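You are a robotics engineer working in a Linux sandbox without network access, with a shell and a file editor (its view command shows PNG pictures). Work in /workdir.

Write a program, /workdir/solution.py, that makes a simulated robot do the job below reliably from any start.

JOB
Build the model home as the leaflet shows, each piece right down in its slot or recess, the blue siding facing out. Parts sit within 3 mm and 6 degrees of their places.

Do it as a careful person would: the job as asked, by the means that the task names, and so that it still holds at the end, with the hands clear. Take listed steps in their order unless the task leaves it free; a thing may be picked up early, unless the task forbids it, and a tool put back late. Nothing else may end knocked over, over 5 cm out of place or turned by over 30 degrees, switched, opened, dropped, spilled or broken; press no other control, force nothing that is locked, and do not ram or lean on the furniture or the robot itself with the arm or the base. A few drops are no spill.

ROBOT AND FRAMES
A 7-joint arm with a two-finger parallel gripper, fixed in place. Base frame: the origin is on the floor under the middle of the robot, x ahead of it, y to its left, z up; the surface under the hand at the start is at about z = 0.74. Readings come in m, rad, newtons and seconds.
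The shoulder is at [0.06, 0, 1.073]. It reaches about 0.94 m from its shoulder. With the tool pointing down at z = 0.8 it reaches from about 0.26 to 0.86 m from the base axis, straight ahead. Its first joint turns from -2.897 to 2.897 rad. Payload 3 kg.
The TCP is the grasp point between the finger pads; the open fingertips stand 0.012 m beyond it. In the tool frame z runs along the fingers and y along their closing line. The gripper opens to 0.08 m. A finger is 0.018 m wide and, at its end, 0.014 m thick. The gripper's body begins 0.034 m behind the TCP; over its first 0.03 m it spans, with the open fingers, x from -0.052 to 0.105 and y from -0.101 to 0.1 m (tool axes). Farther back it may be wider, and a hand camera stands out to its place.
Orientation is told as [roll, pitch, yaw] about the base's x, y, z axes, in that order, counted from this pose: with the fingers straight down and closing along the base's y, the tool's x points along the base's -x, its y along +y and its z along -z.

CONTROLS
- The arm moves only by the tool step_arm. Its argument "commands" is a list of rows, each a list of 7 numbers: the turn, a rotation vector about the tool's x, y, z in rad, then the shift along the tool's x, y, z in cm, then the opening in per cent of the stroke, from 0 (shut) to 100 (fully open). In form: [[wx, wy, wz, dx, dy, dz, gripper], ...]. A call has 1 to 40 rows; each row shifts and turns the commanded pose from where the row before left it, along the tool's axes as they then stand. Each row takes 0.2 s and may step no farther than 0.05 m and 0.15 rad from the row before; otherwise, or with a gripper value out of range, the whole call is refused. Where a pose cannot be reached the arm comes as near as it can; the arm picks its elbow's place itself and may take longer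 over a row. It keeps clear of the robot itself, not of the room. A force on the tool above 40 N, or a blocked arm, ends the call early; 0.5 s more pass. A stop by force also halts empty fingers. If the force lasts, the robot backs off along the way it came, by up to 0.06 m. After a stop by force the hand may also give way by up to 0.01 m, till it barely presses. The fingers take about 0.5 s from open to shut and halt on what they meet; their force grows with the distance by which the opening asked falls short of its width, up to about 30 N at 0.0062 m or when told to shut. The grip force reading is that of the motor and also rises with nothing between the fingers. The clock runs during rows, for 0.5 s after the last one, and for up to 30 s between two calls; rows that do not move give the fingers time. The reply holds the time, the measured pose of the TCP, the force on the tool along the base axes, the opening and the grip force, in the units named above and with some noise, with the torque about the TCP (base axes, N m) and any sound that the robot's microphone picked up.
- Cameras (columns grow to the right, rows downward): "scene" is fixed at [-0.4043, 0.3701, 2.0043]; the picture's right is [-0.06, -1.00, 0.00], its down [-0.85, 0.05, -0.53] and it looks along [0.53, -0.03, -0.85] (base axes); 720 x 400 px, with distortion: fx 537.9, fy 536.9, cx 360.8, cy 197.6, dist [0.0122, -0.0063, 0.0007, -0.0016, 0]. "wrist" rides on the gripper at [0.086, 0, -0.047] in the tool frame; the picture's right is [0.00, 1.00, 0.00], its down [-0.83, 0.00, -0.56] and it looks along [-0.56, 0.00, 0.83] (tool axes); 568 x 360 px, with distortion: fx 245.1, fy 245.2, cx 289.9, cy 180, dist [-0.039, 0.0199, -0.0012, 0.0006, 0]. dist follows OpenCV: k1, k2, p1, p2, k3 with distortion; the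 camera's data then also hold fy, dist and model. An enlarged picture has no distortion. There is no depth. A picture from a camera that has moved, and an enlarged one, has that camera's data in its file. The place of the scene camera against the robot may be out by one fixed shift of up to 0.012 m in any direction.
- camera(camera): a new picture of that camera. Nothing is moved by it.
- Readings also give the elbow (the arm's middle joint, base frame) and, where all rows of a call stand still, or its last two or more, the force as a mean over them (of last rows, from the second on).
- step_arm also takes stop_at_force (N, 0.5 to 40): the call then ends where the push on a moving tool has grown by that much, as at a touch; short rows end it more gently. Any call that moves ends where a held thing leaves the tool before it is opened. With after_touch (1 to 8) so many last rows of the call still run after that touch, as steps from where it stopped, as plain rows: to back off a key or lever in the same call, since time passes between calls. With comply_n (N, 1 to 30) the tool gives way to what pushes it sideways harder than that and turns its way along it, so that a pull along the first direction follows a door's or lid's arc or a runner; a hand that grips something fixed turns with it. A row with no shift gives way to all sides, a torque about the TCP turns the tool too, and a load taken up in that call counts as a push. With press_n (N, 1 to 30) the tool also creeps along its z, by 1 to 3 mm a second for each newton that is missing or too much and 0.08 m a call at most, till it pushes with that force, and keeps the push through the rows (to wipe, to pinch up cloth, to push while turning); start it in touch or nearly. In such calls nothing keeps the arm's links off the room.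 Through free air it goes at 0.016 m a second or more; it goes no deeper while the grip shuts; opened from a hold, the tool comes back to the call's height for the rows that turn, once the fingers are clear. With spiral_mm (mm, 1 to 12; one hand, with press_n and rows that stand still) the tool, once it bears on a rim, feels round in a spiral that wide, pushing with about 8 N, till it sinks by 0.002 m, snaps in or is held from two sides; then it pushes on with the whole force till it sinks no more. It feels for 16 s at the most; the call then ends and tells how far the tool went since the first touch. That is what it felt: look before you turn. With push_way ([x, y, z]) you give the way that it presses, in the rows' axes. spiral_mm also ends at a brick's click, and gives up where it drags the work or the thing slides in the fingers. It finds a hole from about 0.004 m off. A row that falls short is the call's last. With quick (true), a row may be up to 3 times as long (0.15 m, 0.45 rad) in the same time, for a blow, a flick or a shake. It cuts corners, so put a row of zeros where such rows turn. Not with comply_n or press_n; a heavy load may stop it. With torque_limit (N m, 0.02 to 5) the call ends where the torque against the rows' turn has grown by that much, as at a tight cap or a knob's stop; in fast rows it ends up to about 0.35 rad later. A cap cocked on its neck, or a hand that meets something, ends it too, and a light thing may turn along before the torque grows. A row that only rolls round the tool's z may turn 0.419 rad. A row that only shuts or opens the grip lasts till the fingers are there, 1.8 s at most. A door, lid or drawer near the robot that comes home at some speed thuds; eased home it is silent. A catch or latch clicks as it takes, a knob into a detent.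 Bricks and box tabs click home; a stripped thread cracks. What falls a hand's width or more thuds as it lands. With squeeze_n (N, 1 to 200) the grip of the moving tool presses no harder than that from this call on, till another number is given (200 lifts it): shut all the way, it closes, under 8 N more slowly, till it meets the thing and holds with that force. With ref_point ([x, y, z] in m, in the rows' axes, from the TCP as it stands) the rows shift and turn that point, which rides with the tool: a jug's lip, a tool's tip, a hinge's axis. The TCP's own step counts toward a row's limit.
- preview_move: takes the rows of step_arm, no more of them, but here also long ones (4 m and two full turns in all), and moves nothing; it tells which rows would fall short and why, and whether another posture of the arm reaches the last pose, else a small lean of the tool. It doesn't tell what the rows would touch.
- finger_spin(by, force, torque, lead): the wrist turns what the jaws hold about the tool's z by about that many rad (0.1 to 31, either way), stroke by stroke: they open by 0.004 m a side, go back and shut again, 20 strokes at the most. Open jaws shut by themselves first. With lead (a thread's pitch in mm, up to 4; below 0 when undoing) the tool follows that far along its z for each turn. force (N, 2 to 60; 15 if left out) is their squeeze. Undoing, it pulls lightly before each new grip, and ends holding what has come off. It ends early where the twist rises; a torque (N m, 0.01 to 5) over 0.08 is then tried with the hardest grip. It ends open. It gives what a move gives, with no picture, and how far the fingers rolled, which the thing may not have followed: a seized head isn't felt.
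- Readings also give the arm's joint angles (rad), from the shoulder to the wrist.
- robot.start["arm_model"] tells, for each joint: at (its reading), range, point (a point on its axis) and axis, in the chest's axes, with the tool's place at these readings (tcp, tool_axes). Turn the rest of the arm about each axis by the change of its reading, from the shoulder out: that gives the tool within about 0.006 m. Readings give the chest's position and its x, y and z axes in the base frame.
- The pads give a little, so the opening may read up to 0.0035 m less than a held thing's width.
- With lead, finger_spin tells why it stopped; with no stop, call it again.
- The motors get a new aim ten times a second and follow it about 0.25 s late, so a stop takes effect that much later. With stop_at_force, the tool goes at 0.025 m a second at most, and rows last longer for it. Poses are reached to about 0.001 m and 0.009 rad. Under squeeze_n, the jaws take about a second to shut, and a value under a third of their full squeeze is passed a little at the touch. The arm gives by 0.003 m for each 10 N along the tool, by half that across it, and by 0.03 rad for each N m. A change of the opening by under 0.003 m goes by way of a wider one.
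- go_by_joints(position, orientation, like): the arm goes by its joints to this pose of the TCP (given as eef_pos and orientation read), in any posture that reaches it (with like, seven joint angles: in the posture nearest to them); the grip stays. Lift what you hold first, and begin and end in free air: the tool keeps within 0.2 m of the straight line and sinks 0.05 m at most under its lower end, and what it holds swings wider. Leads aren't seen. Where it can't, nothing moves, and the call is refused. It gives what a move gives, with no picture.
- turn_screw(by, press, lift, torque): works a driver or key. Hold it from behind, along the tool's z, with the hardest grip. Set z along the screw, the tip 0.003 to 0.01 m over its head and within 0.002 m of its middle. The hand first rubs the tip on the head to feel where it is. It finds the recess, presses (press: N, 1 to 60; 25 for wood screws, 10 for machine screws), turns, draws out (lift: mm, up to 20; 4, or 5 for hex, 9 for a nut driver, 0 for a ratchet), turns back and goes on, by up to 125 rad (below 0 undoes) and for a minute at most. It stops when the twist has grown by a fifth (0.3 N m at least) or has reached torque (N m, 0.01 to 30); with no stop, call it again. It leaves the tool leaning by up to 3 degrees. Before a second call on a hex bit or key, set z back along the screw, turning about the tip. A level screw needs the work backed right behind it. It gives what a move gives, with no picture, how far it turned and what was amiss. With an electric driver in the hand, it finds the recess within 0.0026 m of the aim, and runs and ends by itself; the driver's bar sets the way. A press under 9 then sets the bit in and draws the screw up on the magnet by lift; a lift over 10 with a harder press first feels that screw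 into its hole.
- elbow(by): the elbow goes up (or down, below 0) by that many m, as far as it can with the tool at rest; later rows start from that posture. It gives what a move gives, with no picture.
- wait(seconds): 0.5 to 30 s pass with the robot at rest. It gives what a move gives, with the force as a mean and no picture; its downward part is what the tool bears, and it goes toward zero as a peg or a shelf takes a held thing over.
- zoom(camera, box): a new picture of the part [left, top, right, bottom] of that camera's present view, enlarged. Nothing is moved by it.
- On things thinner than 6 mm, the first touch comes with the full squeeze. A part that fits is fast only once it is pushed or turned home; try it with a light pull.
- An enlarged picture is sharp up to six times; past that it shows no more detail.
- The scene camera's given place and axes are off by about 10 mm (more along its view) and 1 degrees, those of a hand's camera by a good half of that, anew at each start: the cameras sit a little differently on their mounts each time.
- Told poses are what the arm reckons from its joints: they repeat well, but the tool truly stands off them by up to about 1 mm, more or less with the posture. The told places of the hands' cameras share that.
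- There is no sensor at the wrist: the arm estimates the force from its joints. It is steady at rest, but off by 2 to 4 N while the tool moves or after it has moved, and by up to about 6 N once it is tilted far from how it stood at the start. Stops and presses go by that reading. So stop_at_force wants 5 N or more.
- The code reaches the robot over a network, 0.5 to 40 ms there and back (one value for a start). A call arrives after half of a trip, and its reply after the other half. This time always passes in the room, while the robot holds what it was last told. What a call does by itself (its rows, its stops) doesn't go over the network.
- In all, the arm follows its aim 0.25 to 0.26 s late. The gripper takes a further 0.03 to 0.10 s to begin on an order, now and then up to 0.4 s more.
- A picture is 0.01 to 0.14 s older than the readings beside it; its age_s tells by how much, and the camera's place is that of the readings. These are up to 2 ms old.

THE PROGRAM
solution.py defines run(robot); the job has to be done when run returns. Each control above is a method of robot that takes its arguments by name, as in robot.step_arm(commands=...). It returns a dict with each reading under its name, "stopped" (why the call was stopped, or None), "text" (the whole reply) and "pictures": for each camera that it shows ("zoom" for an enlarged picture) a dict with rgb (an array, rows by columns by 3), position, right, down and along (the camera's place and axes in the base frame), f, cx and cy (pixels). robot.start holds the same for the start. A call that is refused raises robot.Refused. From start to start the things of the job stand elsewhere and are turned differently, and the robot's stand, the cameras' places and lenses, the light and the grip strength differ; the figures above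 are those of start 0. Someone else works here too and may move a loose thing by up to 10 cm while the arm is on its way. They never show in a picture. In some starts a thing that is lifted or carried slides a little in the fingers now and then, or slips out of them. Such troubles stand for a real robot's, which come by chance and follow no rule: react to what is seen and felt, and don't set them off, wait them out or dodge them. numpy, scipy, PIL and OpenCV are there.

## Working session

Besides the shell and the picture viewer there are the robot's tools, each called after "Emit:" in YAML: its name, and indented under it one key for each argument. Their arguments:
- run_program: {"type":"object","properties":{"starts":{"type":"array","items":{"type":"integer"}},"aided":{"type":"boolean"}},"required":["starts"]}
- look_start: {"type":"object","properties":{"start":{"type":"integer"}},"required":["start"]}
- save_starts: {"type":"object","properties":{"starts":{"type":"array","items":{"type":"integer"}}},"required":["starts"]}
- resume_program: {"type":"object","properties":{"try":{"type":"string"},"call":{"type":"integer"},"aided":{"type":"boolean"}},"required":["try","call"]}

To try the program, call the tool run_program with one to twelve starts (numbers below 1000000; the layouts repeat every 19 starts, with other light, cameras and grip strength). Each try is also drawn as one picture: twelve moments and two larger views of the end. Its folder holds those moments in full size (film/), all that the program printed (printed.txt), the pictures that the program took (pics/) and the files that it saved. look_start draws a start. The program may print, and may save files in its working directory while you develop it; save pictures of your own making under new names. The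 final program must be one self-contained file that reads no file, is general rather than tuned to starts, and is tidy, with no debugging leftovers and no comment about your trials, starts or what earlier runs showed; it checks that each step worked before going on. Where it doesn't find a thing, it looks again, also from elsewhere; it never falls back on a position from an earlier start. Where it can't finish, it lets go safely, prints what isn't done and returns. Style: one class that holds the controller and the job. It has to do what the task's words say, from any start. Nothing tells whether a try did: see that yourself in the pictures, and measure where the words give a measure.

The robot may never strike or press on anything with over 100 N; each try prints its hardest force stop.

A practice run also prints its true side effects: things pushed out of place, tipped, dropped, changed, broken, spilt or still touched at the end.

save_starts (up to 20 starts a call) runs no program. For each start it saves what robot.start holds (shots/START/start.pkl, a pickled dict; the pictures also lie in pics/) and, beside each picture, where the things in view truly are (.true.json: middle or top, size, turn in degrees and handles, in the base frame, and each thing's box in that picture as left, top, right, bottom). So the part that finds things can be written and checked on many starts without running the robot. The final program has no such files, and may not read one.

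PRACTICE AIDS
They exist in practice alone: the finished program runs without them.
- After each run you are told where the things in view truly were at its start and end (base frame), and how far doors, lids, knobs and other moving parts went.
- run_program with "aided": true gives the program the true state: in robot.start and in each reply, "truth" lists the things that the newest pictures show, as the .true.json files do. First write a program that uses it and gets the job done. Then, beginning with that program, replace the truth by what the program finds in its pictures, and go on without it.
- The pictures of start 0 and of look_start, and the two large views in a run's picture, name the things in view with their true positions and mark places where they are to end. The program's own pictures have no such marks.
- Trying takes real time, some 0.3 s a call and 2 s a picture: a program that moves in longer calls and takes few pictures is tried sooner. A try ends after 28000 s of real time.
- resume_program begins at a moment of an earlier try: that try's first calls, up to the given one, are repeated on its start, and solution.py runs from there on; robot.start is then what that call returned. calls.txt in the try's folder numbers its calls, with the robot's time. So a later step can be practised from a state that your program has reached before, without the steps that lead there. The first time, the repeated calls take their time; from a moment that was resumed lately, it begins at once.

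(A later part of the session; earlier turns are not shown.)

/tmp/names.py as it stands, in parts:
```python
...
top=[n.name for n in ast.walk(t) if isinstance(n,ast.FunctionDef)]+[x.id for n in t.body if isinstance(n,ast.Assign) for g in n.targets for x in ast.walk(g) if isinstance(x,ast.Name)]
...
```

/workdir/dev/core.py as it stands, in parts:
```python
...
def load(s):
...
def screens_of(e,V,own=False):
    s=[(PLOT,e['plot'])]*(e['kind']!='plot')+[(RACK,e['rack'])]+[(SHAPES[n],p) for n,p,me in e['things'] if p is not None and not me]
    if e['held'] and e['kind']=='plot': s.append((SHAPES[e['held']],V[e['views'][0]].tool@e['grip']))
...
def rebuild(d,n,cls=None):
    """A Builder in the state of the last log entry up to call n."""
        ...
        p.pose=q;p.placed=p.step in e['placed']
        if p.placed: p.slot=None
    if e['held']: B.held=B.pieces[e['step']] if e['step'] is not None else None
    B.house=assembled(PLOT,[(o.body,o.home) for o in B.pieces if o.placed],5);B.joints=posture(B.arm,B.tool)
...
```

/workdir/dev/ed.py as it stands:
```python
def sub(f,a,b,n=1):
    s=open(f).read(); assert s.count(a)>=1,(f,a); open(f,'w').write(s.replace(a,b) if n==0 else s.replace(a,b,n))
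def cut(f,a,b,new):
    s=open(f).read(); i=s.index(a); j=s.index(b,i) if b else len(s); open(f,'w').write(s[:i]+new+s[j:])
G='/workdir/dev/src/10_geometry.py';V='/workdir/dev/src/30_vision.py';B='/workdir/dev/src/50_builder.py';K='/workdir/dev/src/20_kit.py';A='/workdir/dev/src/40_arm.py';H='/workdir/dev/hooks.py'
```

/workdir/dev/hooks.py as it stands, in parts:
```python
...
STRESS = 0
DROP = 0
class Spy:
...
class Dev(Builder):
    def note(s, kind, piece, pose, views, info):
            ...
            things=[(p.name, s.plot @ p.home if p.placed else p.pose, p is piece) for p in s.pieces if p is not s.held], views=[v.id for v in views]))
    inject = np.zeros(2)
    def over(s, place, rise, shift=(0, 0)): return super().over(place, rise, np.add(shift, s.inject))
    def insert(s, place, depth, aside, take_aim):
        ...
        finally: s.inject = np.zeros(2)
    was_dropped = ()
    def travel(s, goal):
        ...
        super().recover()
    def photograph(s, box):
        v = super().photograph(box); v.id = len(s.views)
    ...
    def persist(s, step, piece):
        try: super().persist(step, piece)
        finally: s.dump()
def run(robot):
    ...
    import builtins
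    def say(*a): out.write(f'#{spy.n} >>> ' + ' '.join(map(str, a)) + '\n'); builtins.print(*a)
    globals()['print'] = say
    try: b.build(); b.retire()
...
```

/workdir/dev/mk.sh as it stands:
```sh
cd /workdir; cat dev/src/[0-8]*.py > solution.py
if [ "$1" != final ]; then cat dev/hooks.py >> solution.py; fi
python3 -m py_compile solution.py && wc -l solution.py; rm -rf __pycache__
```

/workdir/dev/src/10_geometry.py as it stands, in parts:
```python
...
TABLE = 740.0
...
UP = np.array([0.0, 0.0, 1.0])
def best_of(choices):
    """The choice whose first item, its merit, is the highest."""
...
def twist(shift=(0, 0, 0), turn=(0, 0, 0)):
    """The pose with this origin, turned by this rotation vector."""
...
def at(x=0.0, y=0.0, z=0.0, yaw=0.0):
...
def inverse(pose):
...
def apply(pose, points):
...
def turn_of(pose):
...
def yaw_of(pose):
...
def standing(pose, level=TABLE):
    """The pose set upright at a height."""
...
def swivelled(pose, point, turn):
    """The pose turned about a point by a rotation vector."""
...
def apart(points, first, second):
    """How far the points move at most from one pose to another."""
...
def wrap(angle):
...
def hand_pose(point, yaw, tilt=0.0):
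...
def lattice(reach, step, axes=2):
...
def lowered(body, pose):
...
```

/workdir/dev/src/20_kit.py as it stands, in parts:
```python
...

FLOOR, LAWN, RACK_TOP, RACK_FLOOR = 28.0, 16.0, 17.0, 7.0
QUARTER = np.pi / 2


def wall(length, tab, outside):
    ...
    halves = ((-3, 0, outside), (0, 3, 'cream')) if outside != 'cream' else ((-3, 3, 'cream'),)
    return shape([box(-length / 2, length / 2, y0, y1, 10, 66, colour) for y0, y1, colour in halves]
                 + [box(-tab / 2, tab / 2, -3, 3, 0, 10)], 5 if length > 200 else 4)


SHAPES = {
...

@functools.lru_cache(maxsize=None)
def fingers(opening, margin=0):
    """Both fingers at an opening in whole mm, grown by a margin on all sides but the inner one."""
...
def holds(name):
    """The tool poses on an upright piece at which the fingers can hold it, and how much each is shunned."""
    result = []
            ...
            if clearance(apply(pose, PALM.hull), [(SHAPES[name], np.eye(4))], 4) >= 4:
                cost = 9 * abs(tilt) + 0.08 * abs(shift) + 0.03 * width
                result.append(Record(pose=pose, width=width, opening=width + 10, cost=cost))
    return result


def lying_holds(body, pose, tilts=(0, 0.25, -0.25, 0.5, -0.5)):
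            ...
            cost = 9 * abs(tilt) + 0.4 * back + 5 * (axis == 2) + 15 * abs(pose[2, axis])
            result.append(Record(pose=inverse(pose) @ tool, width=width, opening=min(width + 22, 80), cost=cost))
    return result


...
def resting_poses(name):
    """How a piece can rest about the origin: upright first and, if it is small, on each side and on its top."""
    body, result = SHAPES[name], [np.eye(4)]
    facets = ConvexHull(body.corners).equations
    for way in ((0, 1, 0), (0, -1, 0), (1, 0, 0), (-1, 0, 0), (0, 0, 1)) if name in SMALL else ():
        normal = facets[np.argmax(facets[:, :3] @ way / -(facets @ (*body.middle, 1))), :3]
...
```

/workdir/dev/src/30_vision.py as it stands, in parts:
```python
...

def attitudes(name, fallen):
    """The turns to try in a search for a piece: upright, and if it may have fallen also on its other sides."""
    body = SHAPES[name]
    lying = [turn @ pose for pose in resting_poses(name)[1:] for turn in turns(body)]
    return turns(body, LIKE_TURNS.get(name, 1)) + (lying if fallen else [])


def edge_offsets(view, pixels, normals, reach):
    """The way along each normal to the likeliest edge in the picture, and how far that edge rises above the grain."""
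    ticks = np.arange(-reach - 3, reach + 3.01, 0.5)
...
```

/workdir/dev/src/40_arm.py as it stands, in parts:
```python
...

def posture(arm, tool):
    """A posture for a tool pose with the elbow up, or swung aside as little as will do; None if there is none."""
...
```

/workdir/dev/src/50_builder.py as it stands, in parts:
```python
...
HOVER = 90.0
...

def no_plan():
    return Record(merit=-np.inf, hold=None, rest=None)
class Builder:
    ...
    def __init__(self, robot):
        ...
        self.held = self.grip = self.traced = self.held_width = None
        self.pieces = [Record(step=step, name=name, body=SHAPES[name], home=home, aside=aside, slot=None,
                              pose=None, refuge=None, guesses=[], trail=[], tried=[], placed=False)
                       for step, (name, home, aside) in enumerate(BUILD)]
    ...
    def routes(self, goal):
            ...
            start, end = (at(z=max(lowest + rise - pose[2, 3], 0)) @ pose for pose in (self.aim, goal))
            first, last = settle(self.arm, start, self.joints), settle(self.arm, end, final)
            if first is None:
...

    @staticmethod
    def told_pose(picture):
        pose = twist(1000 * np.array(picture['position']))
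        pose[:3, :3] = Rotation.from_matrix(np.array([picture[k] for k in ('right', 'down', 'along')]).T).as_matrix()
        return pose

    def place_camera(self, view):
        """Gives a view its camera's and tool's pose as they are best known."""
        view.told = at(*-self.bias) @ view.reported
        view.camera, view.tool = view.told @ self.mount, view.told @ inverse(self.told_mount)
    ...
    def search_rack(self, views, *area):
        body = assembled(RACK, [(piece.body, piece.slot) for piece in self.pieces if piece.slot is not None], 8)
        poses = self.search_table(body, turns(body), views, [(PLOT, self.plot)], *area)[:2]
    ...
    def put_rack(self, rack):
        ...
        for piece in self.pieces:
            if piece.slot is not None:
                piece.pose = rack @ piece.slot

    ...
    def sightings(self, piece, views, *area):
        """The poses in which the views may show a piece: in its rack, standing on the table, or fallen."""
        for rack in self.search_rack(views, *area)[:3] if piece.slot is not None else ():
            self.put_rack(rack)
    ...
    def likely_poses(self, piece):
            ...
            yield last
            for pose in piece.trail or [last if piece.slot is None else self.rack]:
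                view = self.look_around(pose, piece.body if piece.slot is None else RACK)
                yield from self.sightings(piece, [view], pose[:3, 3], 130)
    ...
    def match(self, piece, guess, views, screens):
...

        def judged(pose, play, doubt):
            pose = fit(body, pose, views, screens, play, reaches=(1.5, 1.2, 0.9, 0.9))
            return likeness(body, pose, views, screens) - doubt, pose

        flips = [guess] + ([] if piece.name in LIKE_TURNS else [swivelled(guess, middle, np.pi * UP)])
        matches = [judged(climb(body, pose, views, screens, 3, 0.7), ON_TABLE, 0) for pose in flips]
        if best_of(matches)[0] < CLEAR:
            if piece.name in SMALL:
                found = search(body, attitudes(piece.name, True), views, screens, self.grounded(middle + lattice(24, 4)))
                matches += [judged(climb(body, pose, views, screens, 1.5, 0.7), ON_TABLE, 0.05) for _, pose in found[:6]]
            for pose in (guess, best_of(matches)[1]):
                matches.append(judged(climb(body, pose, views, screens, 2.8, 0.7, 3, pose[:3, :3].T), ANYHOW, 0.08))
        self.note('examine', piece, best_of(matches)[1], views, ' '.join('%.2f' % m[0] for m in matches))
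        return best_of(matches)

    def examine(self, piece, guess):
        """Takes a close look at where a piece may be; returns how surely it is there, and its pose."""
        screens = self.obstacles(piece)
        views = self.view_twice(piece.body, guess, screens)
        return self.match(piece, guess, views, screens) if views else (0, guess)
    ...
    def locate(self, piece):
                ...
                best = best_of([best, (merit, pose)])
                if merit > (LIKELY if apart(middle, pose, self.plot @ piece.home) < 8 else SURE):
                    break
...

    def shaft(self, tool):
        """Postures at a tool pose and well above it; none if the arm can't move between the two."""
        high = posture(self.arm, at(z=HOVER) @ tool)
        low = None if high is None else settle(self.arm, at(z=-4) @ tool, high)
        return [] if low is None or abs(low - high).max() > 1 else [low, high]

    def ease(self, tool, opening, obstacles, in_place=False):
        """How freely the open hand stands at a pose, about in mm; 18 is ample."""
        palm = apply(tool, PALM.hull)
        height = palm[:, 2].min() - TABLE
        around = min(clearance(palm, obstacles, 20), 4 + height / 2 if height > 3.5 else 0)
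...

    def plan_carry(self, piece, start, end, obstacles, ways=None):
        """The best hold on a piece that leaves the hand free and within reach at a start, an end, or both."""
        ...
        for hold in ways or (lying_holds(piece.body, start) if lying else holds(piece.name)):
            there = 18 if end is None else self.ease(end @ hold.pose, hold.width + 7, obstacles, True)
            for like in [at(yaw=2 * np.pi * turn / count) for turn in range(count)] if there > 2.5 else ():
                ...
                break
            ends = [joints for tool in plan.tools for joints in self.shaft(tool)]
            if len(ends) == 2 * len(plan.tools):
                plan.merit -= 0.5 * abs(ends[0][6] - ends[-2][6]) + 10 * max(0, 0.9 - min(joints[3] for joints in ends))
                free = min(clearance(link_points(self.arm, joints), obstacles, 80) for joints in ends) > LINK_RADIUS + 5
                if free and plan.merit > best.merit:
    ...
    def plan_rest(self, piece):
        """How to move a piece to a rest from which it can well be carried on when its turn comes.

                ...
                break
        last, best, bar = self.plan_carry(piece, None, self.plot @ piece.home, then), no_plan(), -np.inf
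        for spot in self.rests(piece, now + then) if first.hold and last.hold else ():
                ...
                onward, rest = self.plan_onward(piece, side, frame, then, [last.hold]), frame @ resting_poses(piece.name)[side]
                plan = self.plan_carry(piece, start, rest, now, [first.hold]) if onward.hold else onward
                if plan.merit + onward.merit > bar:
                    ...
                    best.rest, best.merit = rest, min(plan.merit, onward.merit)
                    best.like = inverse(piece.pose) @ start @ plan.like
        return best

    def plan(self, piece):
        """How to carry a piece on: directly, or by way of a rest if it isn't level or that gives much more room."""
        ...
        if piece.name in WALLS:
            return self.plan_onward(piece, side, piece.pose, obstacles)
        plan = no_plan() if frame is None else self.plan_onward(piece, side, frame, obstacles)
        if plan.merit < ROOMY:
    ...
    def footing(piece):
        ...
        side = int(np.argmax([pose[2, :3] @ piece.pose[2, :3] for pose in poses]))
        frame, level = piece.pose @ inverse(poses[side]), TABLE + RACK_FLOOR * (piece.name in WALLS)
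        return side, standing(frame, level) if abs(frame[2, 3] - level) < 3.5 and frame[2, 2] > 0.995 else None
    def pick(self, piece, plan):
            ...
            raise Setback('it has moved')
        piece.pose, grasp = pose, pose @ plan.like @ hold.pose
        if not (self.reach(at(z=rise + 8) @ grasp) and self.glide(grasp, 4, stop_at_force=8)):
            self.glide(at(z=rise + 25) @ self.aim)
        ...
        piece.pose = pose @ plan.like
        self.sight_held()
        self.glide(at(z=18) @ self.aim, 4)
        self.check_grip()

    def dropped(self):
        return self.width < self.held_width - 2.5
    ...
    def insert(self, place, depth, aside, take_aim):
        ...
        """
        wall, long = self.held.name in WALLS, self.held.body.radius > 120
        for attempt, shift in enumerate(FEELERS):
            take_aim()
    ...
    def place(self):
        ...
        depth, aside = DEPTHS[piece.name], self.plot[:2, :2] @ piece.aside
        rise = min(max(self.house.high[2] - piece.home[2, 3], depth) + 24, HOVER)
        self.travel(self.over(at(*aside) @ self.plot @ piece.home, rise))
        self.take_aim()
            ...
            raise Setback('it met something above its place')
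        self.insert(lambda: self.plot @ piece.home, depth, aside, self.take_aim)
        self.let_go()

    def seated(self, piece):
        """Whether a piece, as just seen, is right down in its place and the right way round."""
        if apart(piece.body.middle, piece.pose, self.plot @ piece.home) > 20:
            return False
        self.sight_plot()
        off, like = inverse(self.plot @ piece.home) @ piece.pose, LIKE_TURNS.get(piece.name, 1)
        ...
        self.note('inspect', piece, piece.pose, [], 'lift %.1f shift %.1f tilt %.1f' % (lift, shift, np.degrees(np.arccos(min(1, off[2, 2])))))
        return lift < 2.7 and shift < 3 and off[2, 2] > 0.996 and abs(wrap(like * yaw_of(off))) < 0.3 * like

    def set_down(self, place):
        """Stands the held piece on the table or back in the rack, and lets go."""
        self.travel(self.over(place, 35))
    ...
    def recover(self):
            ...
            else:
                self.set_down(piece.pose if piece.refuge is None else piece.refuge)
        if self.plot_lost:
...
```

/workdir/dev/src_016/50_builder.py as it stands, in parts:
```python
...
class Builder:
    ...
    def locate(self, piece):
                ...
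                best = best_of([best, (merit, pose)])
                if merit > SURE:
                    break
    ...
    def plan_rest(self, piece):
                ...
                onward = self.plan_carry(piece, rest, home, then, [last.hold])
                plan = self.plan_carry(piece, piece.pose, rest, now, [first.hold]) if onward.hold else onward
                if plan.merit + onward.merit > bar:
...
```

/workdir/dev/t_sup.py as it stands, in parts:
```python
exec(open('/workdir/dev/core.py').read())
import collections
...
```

View /workdir/dev/a.jpg

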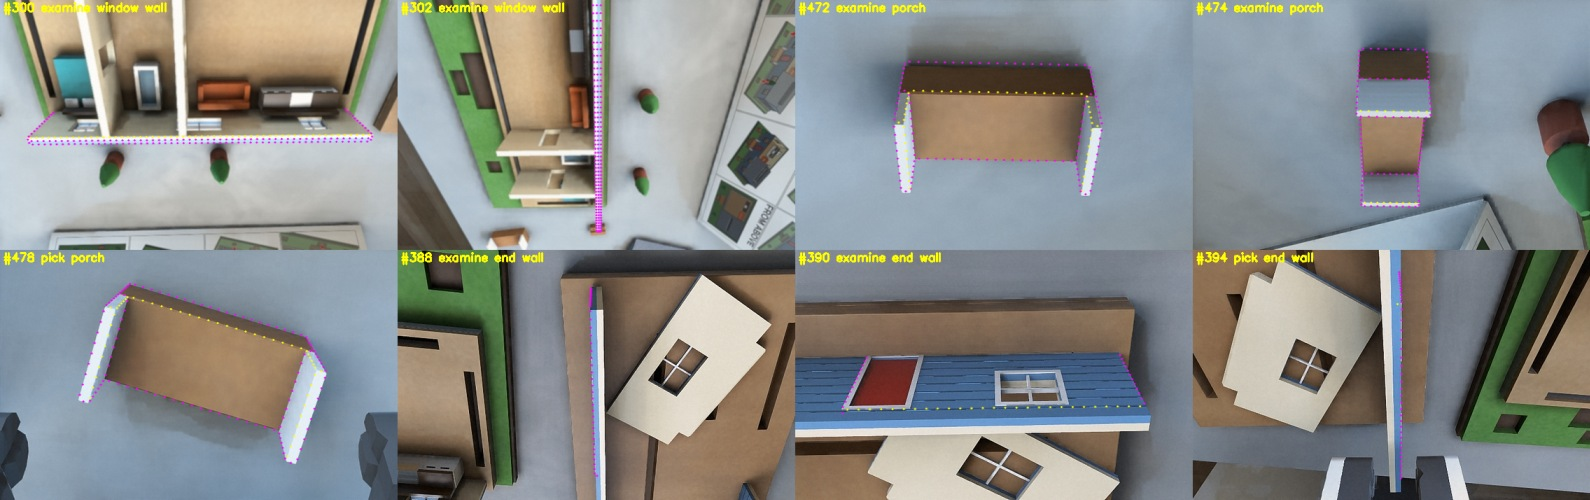

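```bash
cd /workdir; export OMP_NUM_THREADS=1; cp -r dev/src dev/src_017; cat > /tmp/e1.py <<'E'
exec(open('/workdir/dev/ed.py').read())
# ---- arm
sub(A,'''def posture(arm, tool):''','''def follow(arm, tool, joints):
    """The posture at a tool pose that follows on from another; None if the wrist would have to swing round."""
    result = None if joints is None else settle(arm, tool, joints)
    return result if result is not None and abs(result - joints)[4::2].max() < 0.9 else None


def posture(arm, tool):''')
sub(B,"first, last = settle(self.arm, start, self.joints), settle(self.arm, end, final)","first, last = follow(self.arm, start, self.joints), follow(self.arm, end, final)")
cut(B,"    def shaft(self, tool):","    def ease(",'''    def shaft(self, tool):
        """How high the arm can move straight above a tool pose (0: not enough), and its postures at both ends."""
        for rise in (HOVER, HOVER / 2):
            high = posture(self.arm, at(z=rise) @ tool)
            low = follow(self.arm, at(z=-4) @ tool, high)
            if low is not None:
                return rise, [low, high]
        return 0, []

''')
sub(B,'''            ends = [joints for tool in plan.tools for joints in self.shaft(tool)]
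            if len(ends) == 2 * len(plan.tools):
                plan.merit -= 0.5 * abs(ends[0][6] - ends[-2][6]) + 10 * max(0, 0.9 - min(joints[3] for joints in ends))
''','''            rises, ends = zip(*map(self.shaft, plan.tools))
            if min(rises):
                ends = np.concatenate(ends)
                strain = max(0, 0.9 - ends[:, 3].min()) + max(0, 0.25 - abs(ends[:, 5]).min())
                plan.merit -= 0.5 * abs(ends[0, 6] - ends[-2, 6]) + 10 * strain + 0.1 * (HOVER - min(rises))
''')
sub(B,'''        rise = min(max(self.house.high[2] - piece.home[2, 3], depth) + 24, HOVER)
''','''        headroom = max(self.shaft(self.over(self.plot @ piece.home, 0))[0], HOVER / 2)
        rise = min(max(self.house.high[2] - piece.home[2, 3], depth) + 24, headroom)
''')
# ---- holds
sub(K,'''@functools.lru_cache(maxsize=None)
def holds(name):''','''def hold_at(pose, width, spare, cost, give=0.0):
    """A tool pose on a piece, with the piece's width there, which may give by so much, and how much it is shunned."""
    return Record(pose=pose, width=width, opening=min(width + spare, 80), cost=cost, give=give)


@functools.lru_cache(maxsize=None)
def holds(name):''')
sub(K,'"""The tool poses on an upright piece at which the fingers can hold it, and how much each is shunned."""','"""The holds by which a piece can be put in its place."""')
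sub(K,'''                cost = 9 * abs(tilt) + 0.08 * abs(shift) + 0.03 * width
                result.append(Record(pose=pose, width=width, opening=width + 10, cost=cost))
''','''                result.append(hold_at(pose, width, 10, 9 * abs(tilt) + 0.08 * abs(shift) + 0.03 * width))
''')
sub(K,'''            result.append(Record(pose=inverse(pose) @ tool, width=width, opening=min(width + 22, 80), cost=cost))
    return result
''','''            result.append(hold_at(inverse(pose) @ tool, width, 22, cost))
    return result


def edge_holds(name):
    """Holds on a wall that lies flat: by its top edge and its tab, with the fingertips nearly down to its underside."""
    result = []
    for flat, side, tilt, shift in itertools.product(resting_poses(name)[1:], (0, np.pi), (-0.2, -0.35, -0.5, 0.2, 0.35, 0.5), (-22, 0, 22)):
        tool = hand_pose((0, 0, 0), side, tilt)
        tips = apply(tool, fingers(0).corners)
        lowest = tips[tips[:, 2].argmin()]
        result.append(hold_at(inverse(flat) @ at(shift - lowest[0], 0, 1.2 - lowest[2]) @ tool, WALL_HEIGHT, 14, 6 * abs(tilt)))
    return result


def askew(hold, body, turn):
    """A hold turned about the piece's middle. It takes the piece by two edges, or turns it as the fingers shut."""
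    pose = swivelled(hold.pose, body.middle, turn)
    x, y, z = apply(inverse(pose), body.hull).T
    width = np.ptp(y[(abs(x) < 11) & (z < 13)])
    return hold_at(pose, width, np.ptp(y) + 10 - width, hold.cost + 20 * np.linalg.norm(turn), width - hold.width)
''')
sub(K,"FLOOR, LAWN, RACK_TOP, RACK_FLOOR = 28.0, 16.0, 17.0, 7.0\n","FLOOR, LAWN, RACK_TOP, RACK_FLOOR = 28.0, 16.0, 17.0, 7.0\nTAB, WALL_HEIGHT = 10.0, 66.0\n")
sub(K,"y0, y1, 10, 66, colour)","y0, y1, TAB, WALL_HEIGHT, colour)")
sub(K,"-3, 3, 0, 10)], 5","-3, 3, 0, TAB)], 5")
sub(K,'"""How a piece can rest about the origin: upright first and, if it is small, on each side and on its top."""','"""How a piece can rest about the origin: upright first, then on each side that it may fall on."""')
sub(K,"    for way in ((0, 1, 0), (0, -1, 0), (1, 0, 0), (-1, 0, 0), (0, 0, 1)) if name in SMALL else ():","    for way in ((0, 1, 0), (0, -1, 0), (1, 0, 0), (-1, 0, 0), (0, 0, 1))[:5 * (name in SMALL) + 2 * (name in WALLS)]:")
sub(K,'''@functools.lru_cache(maxsize=None)
def tipping(''','''def on_end(name, length):
    """The ways to stand a wall on one of its ends in a slot of some length."""
    ends = [lowered(SHAPES[name], twist(turn=(0, way * QUARTER, 0)) @ at(z=-(TAB + WALL_HEIGHT) / 2)) for way in (-1, 1)]
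    return [at(x, yaw=yaw) @ end for x in ((-70, 0, 70) if length > 200 else (0,)) for yaw in (0, np.pi) for end in ends]


@functools.lru_cache(maxsize=None)
def tipping(''')
# ---- vision
cut(V,"def attitudes(name, fallen):","def edge_offsets(",'''def attitudes(name, fallen):
    """The turns to try in a search for a piece: upright, and if it may have fallen also lying or leaning."""
    body, lying = SHAPES[name], resting_poses(name)[1:]
    if name in WALLS:
        lying += [lowered(body, twist(turn=(lean, 0, 0)) @ at(*-body.middle)) for lean in (-1.15, -0.7, -0.3, 0.3, 0.7, 1.15)]
    return turns(body, LIKE_TURNS.get(name, 1)) + [turn @ pose for pose in lying if fallen for turn in turns(body)]


''')
# ---- builder
sub(B,"aside=aside, slot=None,\n                              pose=None, refuge=None, guesses=[], trail=[], tried=[], placed=False)","aside=aside, slot=None, racked=name in WALLS,\n                              pose=None, refuge=None, guesses=[], trail=[], tried=[], felt_home=False, placed=False)")
sub(B,"for piece in self.pieces if piece.slot is not None], 8)","for piece in self.pieces if piece.racked], 8)")
sub(B,"            if piece.slot is not None:\n                piece.pose = rack @ piece.slot","            if piece.racked:\n                piece.pose = rack @ piece.slot")
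sub(B,"[:3] if piece.slot is not None else ():","[:3] if piece.racked else ():")
sub(B,"[last if piece.slot is None else self.rack]:","[self.rack if piece.racked else last]:")
sub(B,"piece.body if piece.slot is None else RACK)","RACK if piece.racked else piece.body)")
cut(B,"        def judged(pose, play, doubt):","        self.note('examine'",'''        def judged(pose, play, doubt):
            pose = fit(body, pose, views, screens, play, reaches=(1.5, 1.2, 0.9, 0.9))
            if clearance(apply(pose, body.middle[None]), itertools.filterfalse(is_fixture, screens)) < 0:
                return 0, pose
            expected = piece.felt_home and apart(body.middle, pose, self.plot @ piece.home) < 6
            return likeness(body, pose, views, screens) - doubt + expected * (0.5 if piece.name in WALLS else 0.25), pose

        flips = [guess] + ([] if piece.name in LIKE_TURNS else [swivelled(guess, middle, np.pi * UP)])
        matches = [judged(climb(body, pose, views, screens, 3, 0.7), ON_TABLE, 0) for pose in flips]
        if best_of(matches)[0] < CLEAR:
            if piece.name in SMALL or piece.trail:
                spots = self.grounded(middle + lattice(9 * grain(body), 1.5 * grain(body)))
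                found = search(body, attitudes(piece.name, True), views, screens, spots)
                matches += [judged(climb(body, pose, views, screens, 1.5, 0.7), ON_TABLE, 0.05) for _, pose in found[:6]]
            likeliest = [pose for _, pose in sorted(matches, key=lambda match: -match[0])]
            for pose in [guess] + likeliest[:4 if piece.trail else 1]:
                blur = max(grain(body), 2.8) if piece.trail else 2.8
                matches.append(judged(climb(body, pose, views, screens, blur, 0.7, 3, pose[:3, :3].T), ANYHOW, 0.08))
''')
sub(B,"                if merit > (LIKELY if apart(middle, pose, self.plot @ piece.home) < 8 else SURE):","                if merit > SURE:")
cut(B,"    def plan_carry(self, piece, start, end, obstacles, ways=None):","            there = 18",'''    @staticmethod
    def ways_to_hold(piece, pose):
        return lying_holds(piece.body, pose) if is_lying(piece, pose) else holds(piece.name)

    def plan_carry(self, piece, start, end, obstacles, ways=None):
        """The best hold on a piece that leaves the hand free and within reach at a start, an end, or both."""
        count, plans = 1 if start is None or is_lying(piece, start) else LIKE_TURNS.get(piece.name, 1), []
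        for hold in ways or self.ways_to_hold(piece, start):
''')
sub(B,'''def no_plan():''','''def is_lying(piece, pose):
    return piece.name in SMALL and pose is not None and pose[2, 2] < 0.7


def no_plan():''')
cut(B,'''        """How to move a piece to a rest from which it can well''',"        last, best, bar =",'''        """How to move a piece to a rest from which it can well be carried on when its turn comes."""
        now, then, side = self.obstacles(piece), self.obstacles(piece, ahead=True), self.footing(piece)[0]
        first = self.plan_carry(piece, piece.pose, None, now)
        if first.merit < 0:
            ways = [askew(hold, piece.body, skew * piece.pose[2, :3])
                    for hold in self.ways_to_hold(piece, piece.pose) for skew in (-0.6, -0.3, 0.3, 0.6)]
            first = max(first, self.plan_carry(piece, piece.pose, None, now, ways), key=lambda plan: plan.merit)
''')
sub(B,"plan = self.plan_carry(piece, start, rest, now, [first.hold])","plan = self.plan_carry(piece, piece.pose, rest, now, [first.hold])")
sub(B,"                    best.like = inverse(piece.pose) @ start @ plan.like\n","")
sub(B,'''    def plan(self, piece):''','''    def plan_wall(self, piece, start, obstacles):
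        """How to carry a wall by its faces: to its place, or else to its slot in the rack."""
        plan = self.plan_carry(piece, start, self.plot @ piece.home, obstacles)
        for turn in (0, np.pi):
            if plan.merit < 0:
                rest = self.rack @ piece.slot @ at(yaw=turn)
                detour = self.plan_carry(piece, start, rest, obstacles)
                if detour.merit > plan.merit + 4 and apart(piece.body.middle, start, rest) > 10:
                    plan, plan.rest = detour, rest
        return plan

    def plan_upending(self, piece, obstacles):
        """How to stand a wall that lies flat on its end in an empty slot, where its faces can be gripped."""
        walls, best, bar = [other for other in self.pieces if other.name in WALLS], no_plan(), -np.inf
        slots = [(self.rack @ other.slot, other) for other in walls if not other.racked]
        slots += [(self.plot @ other.home, other) for other in walls if not other.placed]
        ways = [hold for hold in edge_holds(piece.name) if self.ease(piece.pose @ hold.pose, hold.opening, obstacles) > 2.5]
        for rest in (slot @ end for slot, owner in slots for end in on_end(piece.name, 2 * owner.body.high[0]) if ways):
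            plan = self.plan_carry(piece, piece.pose, rest, obstacles, ways)
            if plan.merit + 12 > bar and clearance(apply(rest, piece.body.hull), itertools.filterfalse(is_fixture, obstacles)) > 4:
                merit = plan.merit + min(self.plan_wall(piece, rest, obstacles).merit, 12)
                if merit > bar:
                    best, bar, best.rest = plan, merit, rest
        return best

    def plan(self, piece):''')
sub(B,'''            return self.plan_onward(piece, side, piece.pose, obstacles)
''','''            plan = self.plan_wall(piece, piece.pose, obstacles)
            return plan if plan.hold else self.plan_upending(piece, obstacles)
''')
sub(B,"TABLE + RACK_FLOOR * (piece.name in WALLS)","TABLE + RACK_FLOOR * (piece.name in WALLS and not side)")
cut(B,"        piece.pose, grasp = pose, pose @ plan.like @ hold.pose\n","        self.sight_held()\n        self.glide(at(z=18)",'''        if piece.racked:
            racks = [pose @ at(yaw=turn) @ inverse(piece.slot) for turn in (0, np.pi)]
            self.put_rack(standing(min(racks, key=lambda rack: apart(RACK.corners, rack, self.rack))))
        piece.pose = pose @ plan.like
        self.close_on(piece, hold, rise)
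        if piece.refuge is None or apart(body.corners, piece.pose, self.plot @ piece.home) > 25:
            piece.refuge = piece.pose
''')
sub(B,'''    def dropped(self):''','''    def close_on(self, piece, hold, rise):
        """Lowers the open fingers about a piece and shuts them. For a flat wall they first feel for the ground."""
        grasp = piece.pose @ hold.pose
        if self.reach(at(z=rise + 8) @ grasp):
            self.glide(grasp, 4, stop_at_force=8)
        if np.linalg.norm((self.tool - grasp)[:3, 3]) > 2.5:
            self.glide(at(z=rise + 25) @ self.aim)
            raise Setback('the hand met something')
        if piece.name in WALLS and hold.width > TAB:
            self.glide(at(z=-3.5) @ grasp, 0.5, stop_at_force=5)
            self.glide(at(z=self.tool[2, 3] - self.aim[2, 3] + 0.3) @ self.aim)
        self.set_fingers(0)
        self.note('grasp', piece, piece.pose, [], '%.1f z %.1f' % (self.width, (self.tool - grasp)[2, 3]))
        if not -3.5 - hold.give < self.width - hold.width < 1.5:
            self.set_fingers(hold.opening)
            self.glide(at(z=rise + 25) @ self.aim)
            raise Setback('the fingers missed it')
        off = inverse(self.tool) @ grasp
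        self.grip = twist(off[:3, 3] * (1, 0, 1), turn_of(off) * (0, 1, 0)) @ inverse(hold.pose)
        self.held, self.held_width, self.traced = piece, self.width, None
        piece.racked = piece.felt_home = False

    def dropped(self):''')
sub(B,'''        wall, long = self.held.name in WALLS, self.held.body.radius > 120
''','''        wall, long = self.held.name in WALLS and place()[2, 2] > 0.9, self.held.body.radius > 120
''')
sub(B,'''        self.insert(lambda: self.plot @ piece.home, depth, aside, self.take_aim)
''','''        self.insert(lambda: self.plot @ piece.home, depth, aside, self.take_aim)
        piece.felt_home = self.height_over(self.plot @ piece.home) < min(0.3 * depth, 2)
''')
sub(B,'''        """Whether a piece, as just seen, is right down in its place and the right way round."""''','''        """Whether a piece, as just seen, is right down in its place and the right way round.

        The arm feels depth more finely than the camera sees it, so a piece that was felt to go home may look less exact.
        """''')
sub(B,"        return lift < 2.7 and shift < 3 and off[2, 2] > 0.996 and abs(wrap(like * yaw_of(off))) < 0.3 * like","""        down = lift < 4.5 and off[2, 2] > 0.99 if piece.felt_home else lift < 2.3 and off[2, 2] > 0.997
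        return down and shift < 3 and abs(wrap(like * yaw_of(off))) < 0.3 * like""")
cut(B,'''        """Stands the held piece on the table or back in the rack''',"        else:\n            self.sight_held()",'''        """Stands the held piece on the table or in a spare slot, and lets go."""
        self.travel(self.over(place, 35))
        if self.held.name in WALLS and abs(place[2, 1]) < 0.06:
            self.insert(lambda: place, TAB, 6 * place[:2, 1], self.sight_held)
''')
sub(B,"self.set_down(piece.pose if piece.refuge is None else piece.refuge)","self.set_down(piece.refuge)")
sub('/workdir/dev/core.py',"        if p.placed: p.slot=None\n","        p.racked=p.slot is not None and not p.placed and q is not None and apart(p.body.middle,q,B.rack@p.slot)<8\n")
sub('/workdir/dev/core.py',"+[(RACK,e['rack'])]+","+[(RACK,e['rack'])]*(e['rack'] is not None)+")
E
python3 /tmp/e1.py; python3 dev/names.py; sh dev/mk.sh; cat > /tmp/t.py <<'E'
exec(open('/workdir/dev/core.py').read())
import time
def show(pl,t0):
    if not pl.hold: print('  none','%.1fs'%(time.time()-t0));return
    print('  merit %.1f width %.1f give %.1f'%(pl.merit,pl.hold.width,pl.hold.give),'tilts',[round(float(np.arccos(-t[2,2])),2) for t in pl.tools],'rest',None if pl.rest is None else pl.rest[:3,3],'%.1fs'%(time.time()-t0))
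for run,n,k in (('017_start74',557,14),('017_start62',474,11)):
    B,e,L=rebuild(run,n);p=B.pieces[k];p.pose=e['pose'];t0=time.time();show(B.plan(p),t0)
# flat walls on the table and on the rack
for run in ('017_start107','017_start72','017_start64','017_start74'):
  L=pickle.load(open(glob.glob(f'/workdir/runs/{run}*')[0]+'/log.pkl','rb'))
  for k in (4,6,8,9):
    ns=[e['n'] for e in L['log'] if e['kind']=='pick' and e['step']==k]
    if not ns: continue
    B,e,_=rebuild(run,ns[0]);p=B.pieces[k];p.racked=False
    spot=B.rests(p,B.obstacles(p)) or [B.rack[:3,3]]
    p.pose=at(*spot[0],0.5)@resting_poses(p.name)[1];t0=time.time();pl=B.plan(p);print(run,p.name,end='');show(pl,t0)
    if pl.hold:
        print('     in plot',(inverse(B.plot)@pl.rest)[:3,3],'in rack',(inverse(B.rack)@pl.rest)[:3,3],end='');p.pose=pl.rest;t0=time.time();show(B.plan(p),t0)
E
python3 /tmp/t.py
```

```text
undefined set()
unused ['run', 'run']
no attr set()
1951 solution.py
  merit 7.8 width 21.4 give 0.0 tilts [0.35, 0.35] rest None 18.4s
  merit 7.6 width 68.6 give 4.6 tilts [0.35, 0.35] rest [699.  -4. 740.] 3.6s
017_start107 partition  merit 21.0 width 66.0 give 0.0 tilts [0.2, 1.37] rest [532.97 204.97 811.5 ] 10.1s
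     in plot [137.  -13.   71.5] in rack [-121.18 -421.17   71.5 ]  merit 19.0 width 6.0 give 0.0 tilts [1.07, 0.5] rest None 0.5s
017_start107 window wall  none 0.4s
017_start72 partition  merit 5.4 width 66.0 give 0.0 tilts [0.35, 1.22] rest [622.44  95.56 811.5 ] 37.1s
     in plot [-137.   -13.    71.5] in rack [  29.71 -150.09   71.5 ]  merit 13.6 width 6.0 give 0.0 tilts [0.79, 0.78] rest None 0.7s
017_start72 window wall  none 0.4s
017_start64 partition  merit 4.4 width 66.0 give 0.0 tilts [0.35, 1.22] rest [229.31 646.61 800.5 ] 33.1s
     in plot [-352.02  -35.68   60.5 ] in rack [-37.3  21.   60.5]  merit -4.1 width 6.0 give 0.0 tilts [0.79, 0.78] rest [206.04 616.57 747.  ] 2.0s
017_start64 window wall  none 0.4s
017_start64 end wall  merit 19.7 width 66.0 give 0.0 tilts [0.2, 1.37] rest [265.76 625.09 800.5 ] 8.6s
     in plot [-311.46  -26.82   60.5 ] in rack [-32.  -21.   60.5]  merit 11.1 width 6.0 give 0.0 tilts [0.79, 0.78] rest [265.04 761.36 747.  ] 0.8s
017_start64 door wall  none 0.4s
017_start74 partition  merit 2.6 width 66.0 give 0.0 tilts [0.35, 1.22] rest [242.48 450.04 811.5 ] 37.1s
     in plot [-137.   -13.    71.5] in rack [  49.89 -163.71   71.5 ]  merit 11.3 width 6.0 give 0.0 tilts [0.79, 0.78] rest None 0.5s
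017_start74 window wall  none 0.4s
017_start74 end wall  merit 18.2 width 66.0 give 0.0 tilts [0.2, 1.37] rest [ 88.5  516.21 800.5 ] 5.3s
     in plot [-296.83  -66.11   60.5 ] in rack [-38.  -21.   60.5]  merit 4.1 width 6.0 give 0.0 tilts [0.92, 0.65] rest None 0.3s
017_start74 door wall  none 0.4s
```

```bash
cd /workdir; export OMP_NUM_THREADS=1; cat > /tmp/e1.py <<'E'
exec(open('/workdir/dev/ed.py').read())
cut(H,"    was_dropped = ()","    def photograph(s, box):",'''    was_dropped, pending, began = (), None, 0
    def let_fall(s):
        s.pending = None; s.robot.out.write(f'#{s.robot.n} t{s.robot.t:.0f} DROP {s.held.name} z {(s.tool @ s.grip)[2, 3] - TABLE:.0f} in plot {(inverse(s.plot) @ s.tool)[:2, 3]}\\n')
        s.set_fingers(s.held_width + 14); s.set_fingers(0)
        raise Setback('dropped by the hook')
    def hop(s, joints):
        if s.pending and s.pending.random() < 0.6:
            super().hop(s.joints + s.pending.uniform(0.05, 1) * (joints - s.joints)); s.let_fall()
        return super().hop(joints)
    def travel(s, goal):
        p = s.held
        if DROP and p and p.step not in s.was_dropped:
            seed = int(abs(s.plot[0, 3]) * 1000); s.was_dropped += (p.step,); rng = np.random.default_rng(seed + p.step)
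            if rng.random() < DROP[p.name in WALLS]: s.pending = rng
        super().travel(goal)
        if s.pending: s.let_fall()
    def recover(s):
        if s.robot.t > 4000: raise RuntimeError('too long')
        if s.robot.t > s.began + 420 and not s.held: raise Impasse('given up by the hook')
        super().recover()
''')
sub(H,'''        try: super().persist(step, piece)
''','''        s.began = s.robot.t
        try: super().persist(step, piece)
        except Impasse as e:
            if not DROP or s.held: raise
            print(f'SKIPPED {piece.name}: {e}'); s.skipped += 1; piece.trail = []
            if s.skipped > 1: raise
''')
sub(H,"    inject = np.zeros(2)\n    def over","    inject, skipped = np.zeros(2), 0\n    def over")
sub(H,"DROP = 0","DROP = (0.3, 0.4)")
sub(H,"builtins.print(*a)\n","said.append(a[0]); (said.count(a[0]) < 2 and 'hook' not in a[0] or 'SKIP' in a[0]) and builtins.print(*a)\n    said = []\n")
E
python3 /tmp/e1.py; sh dev/mk.sh
```

```text
1960 solution.py
```

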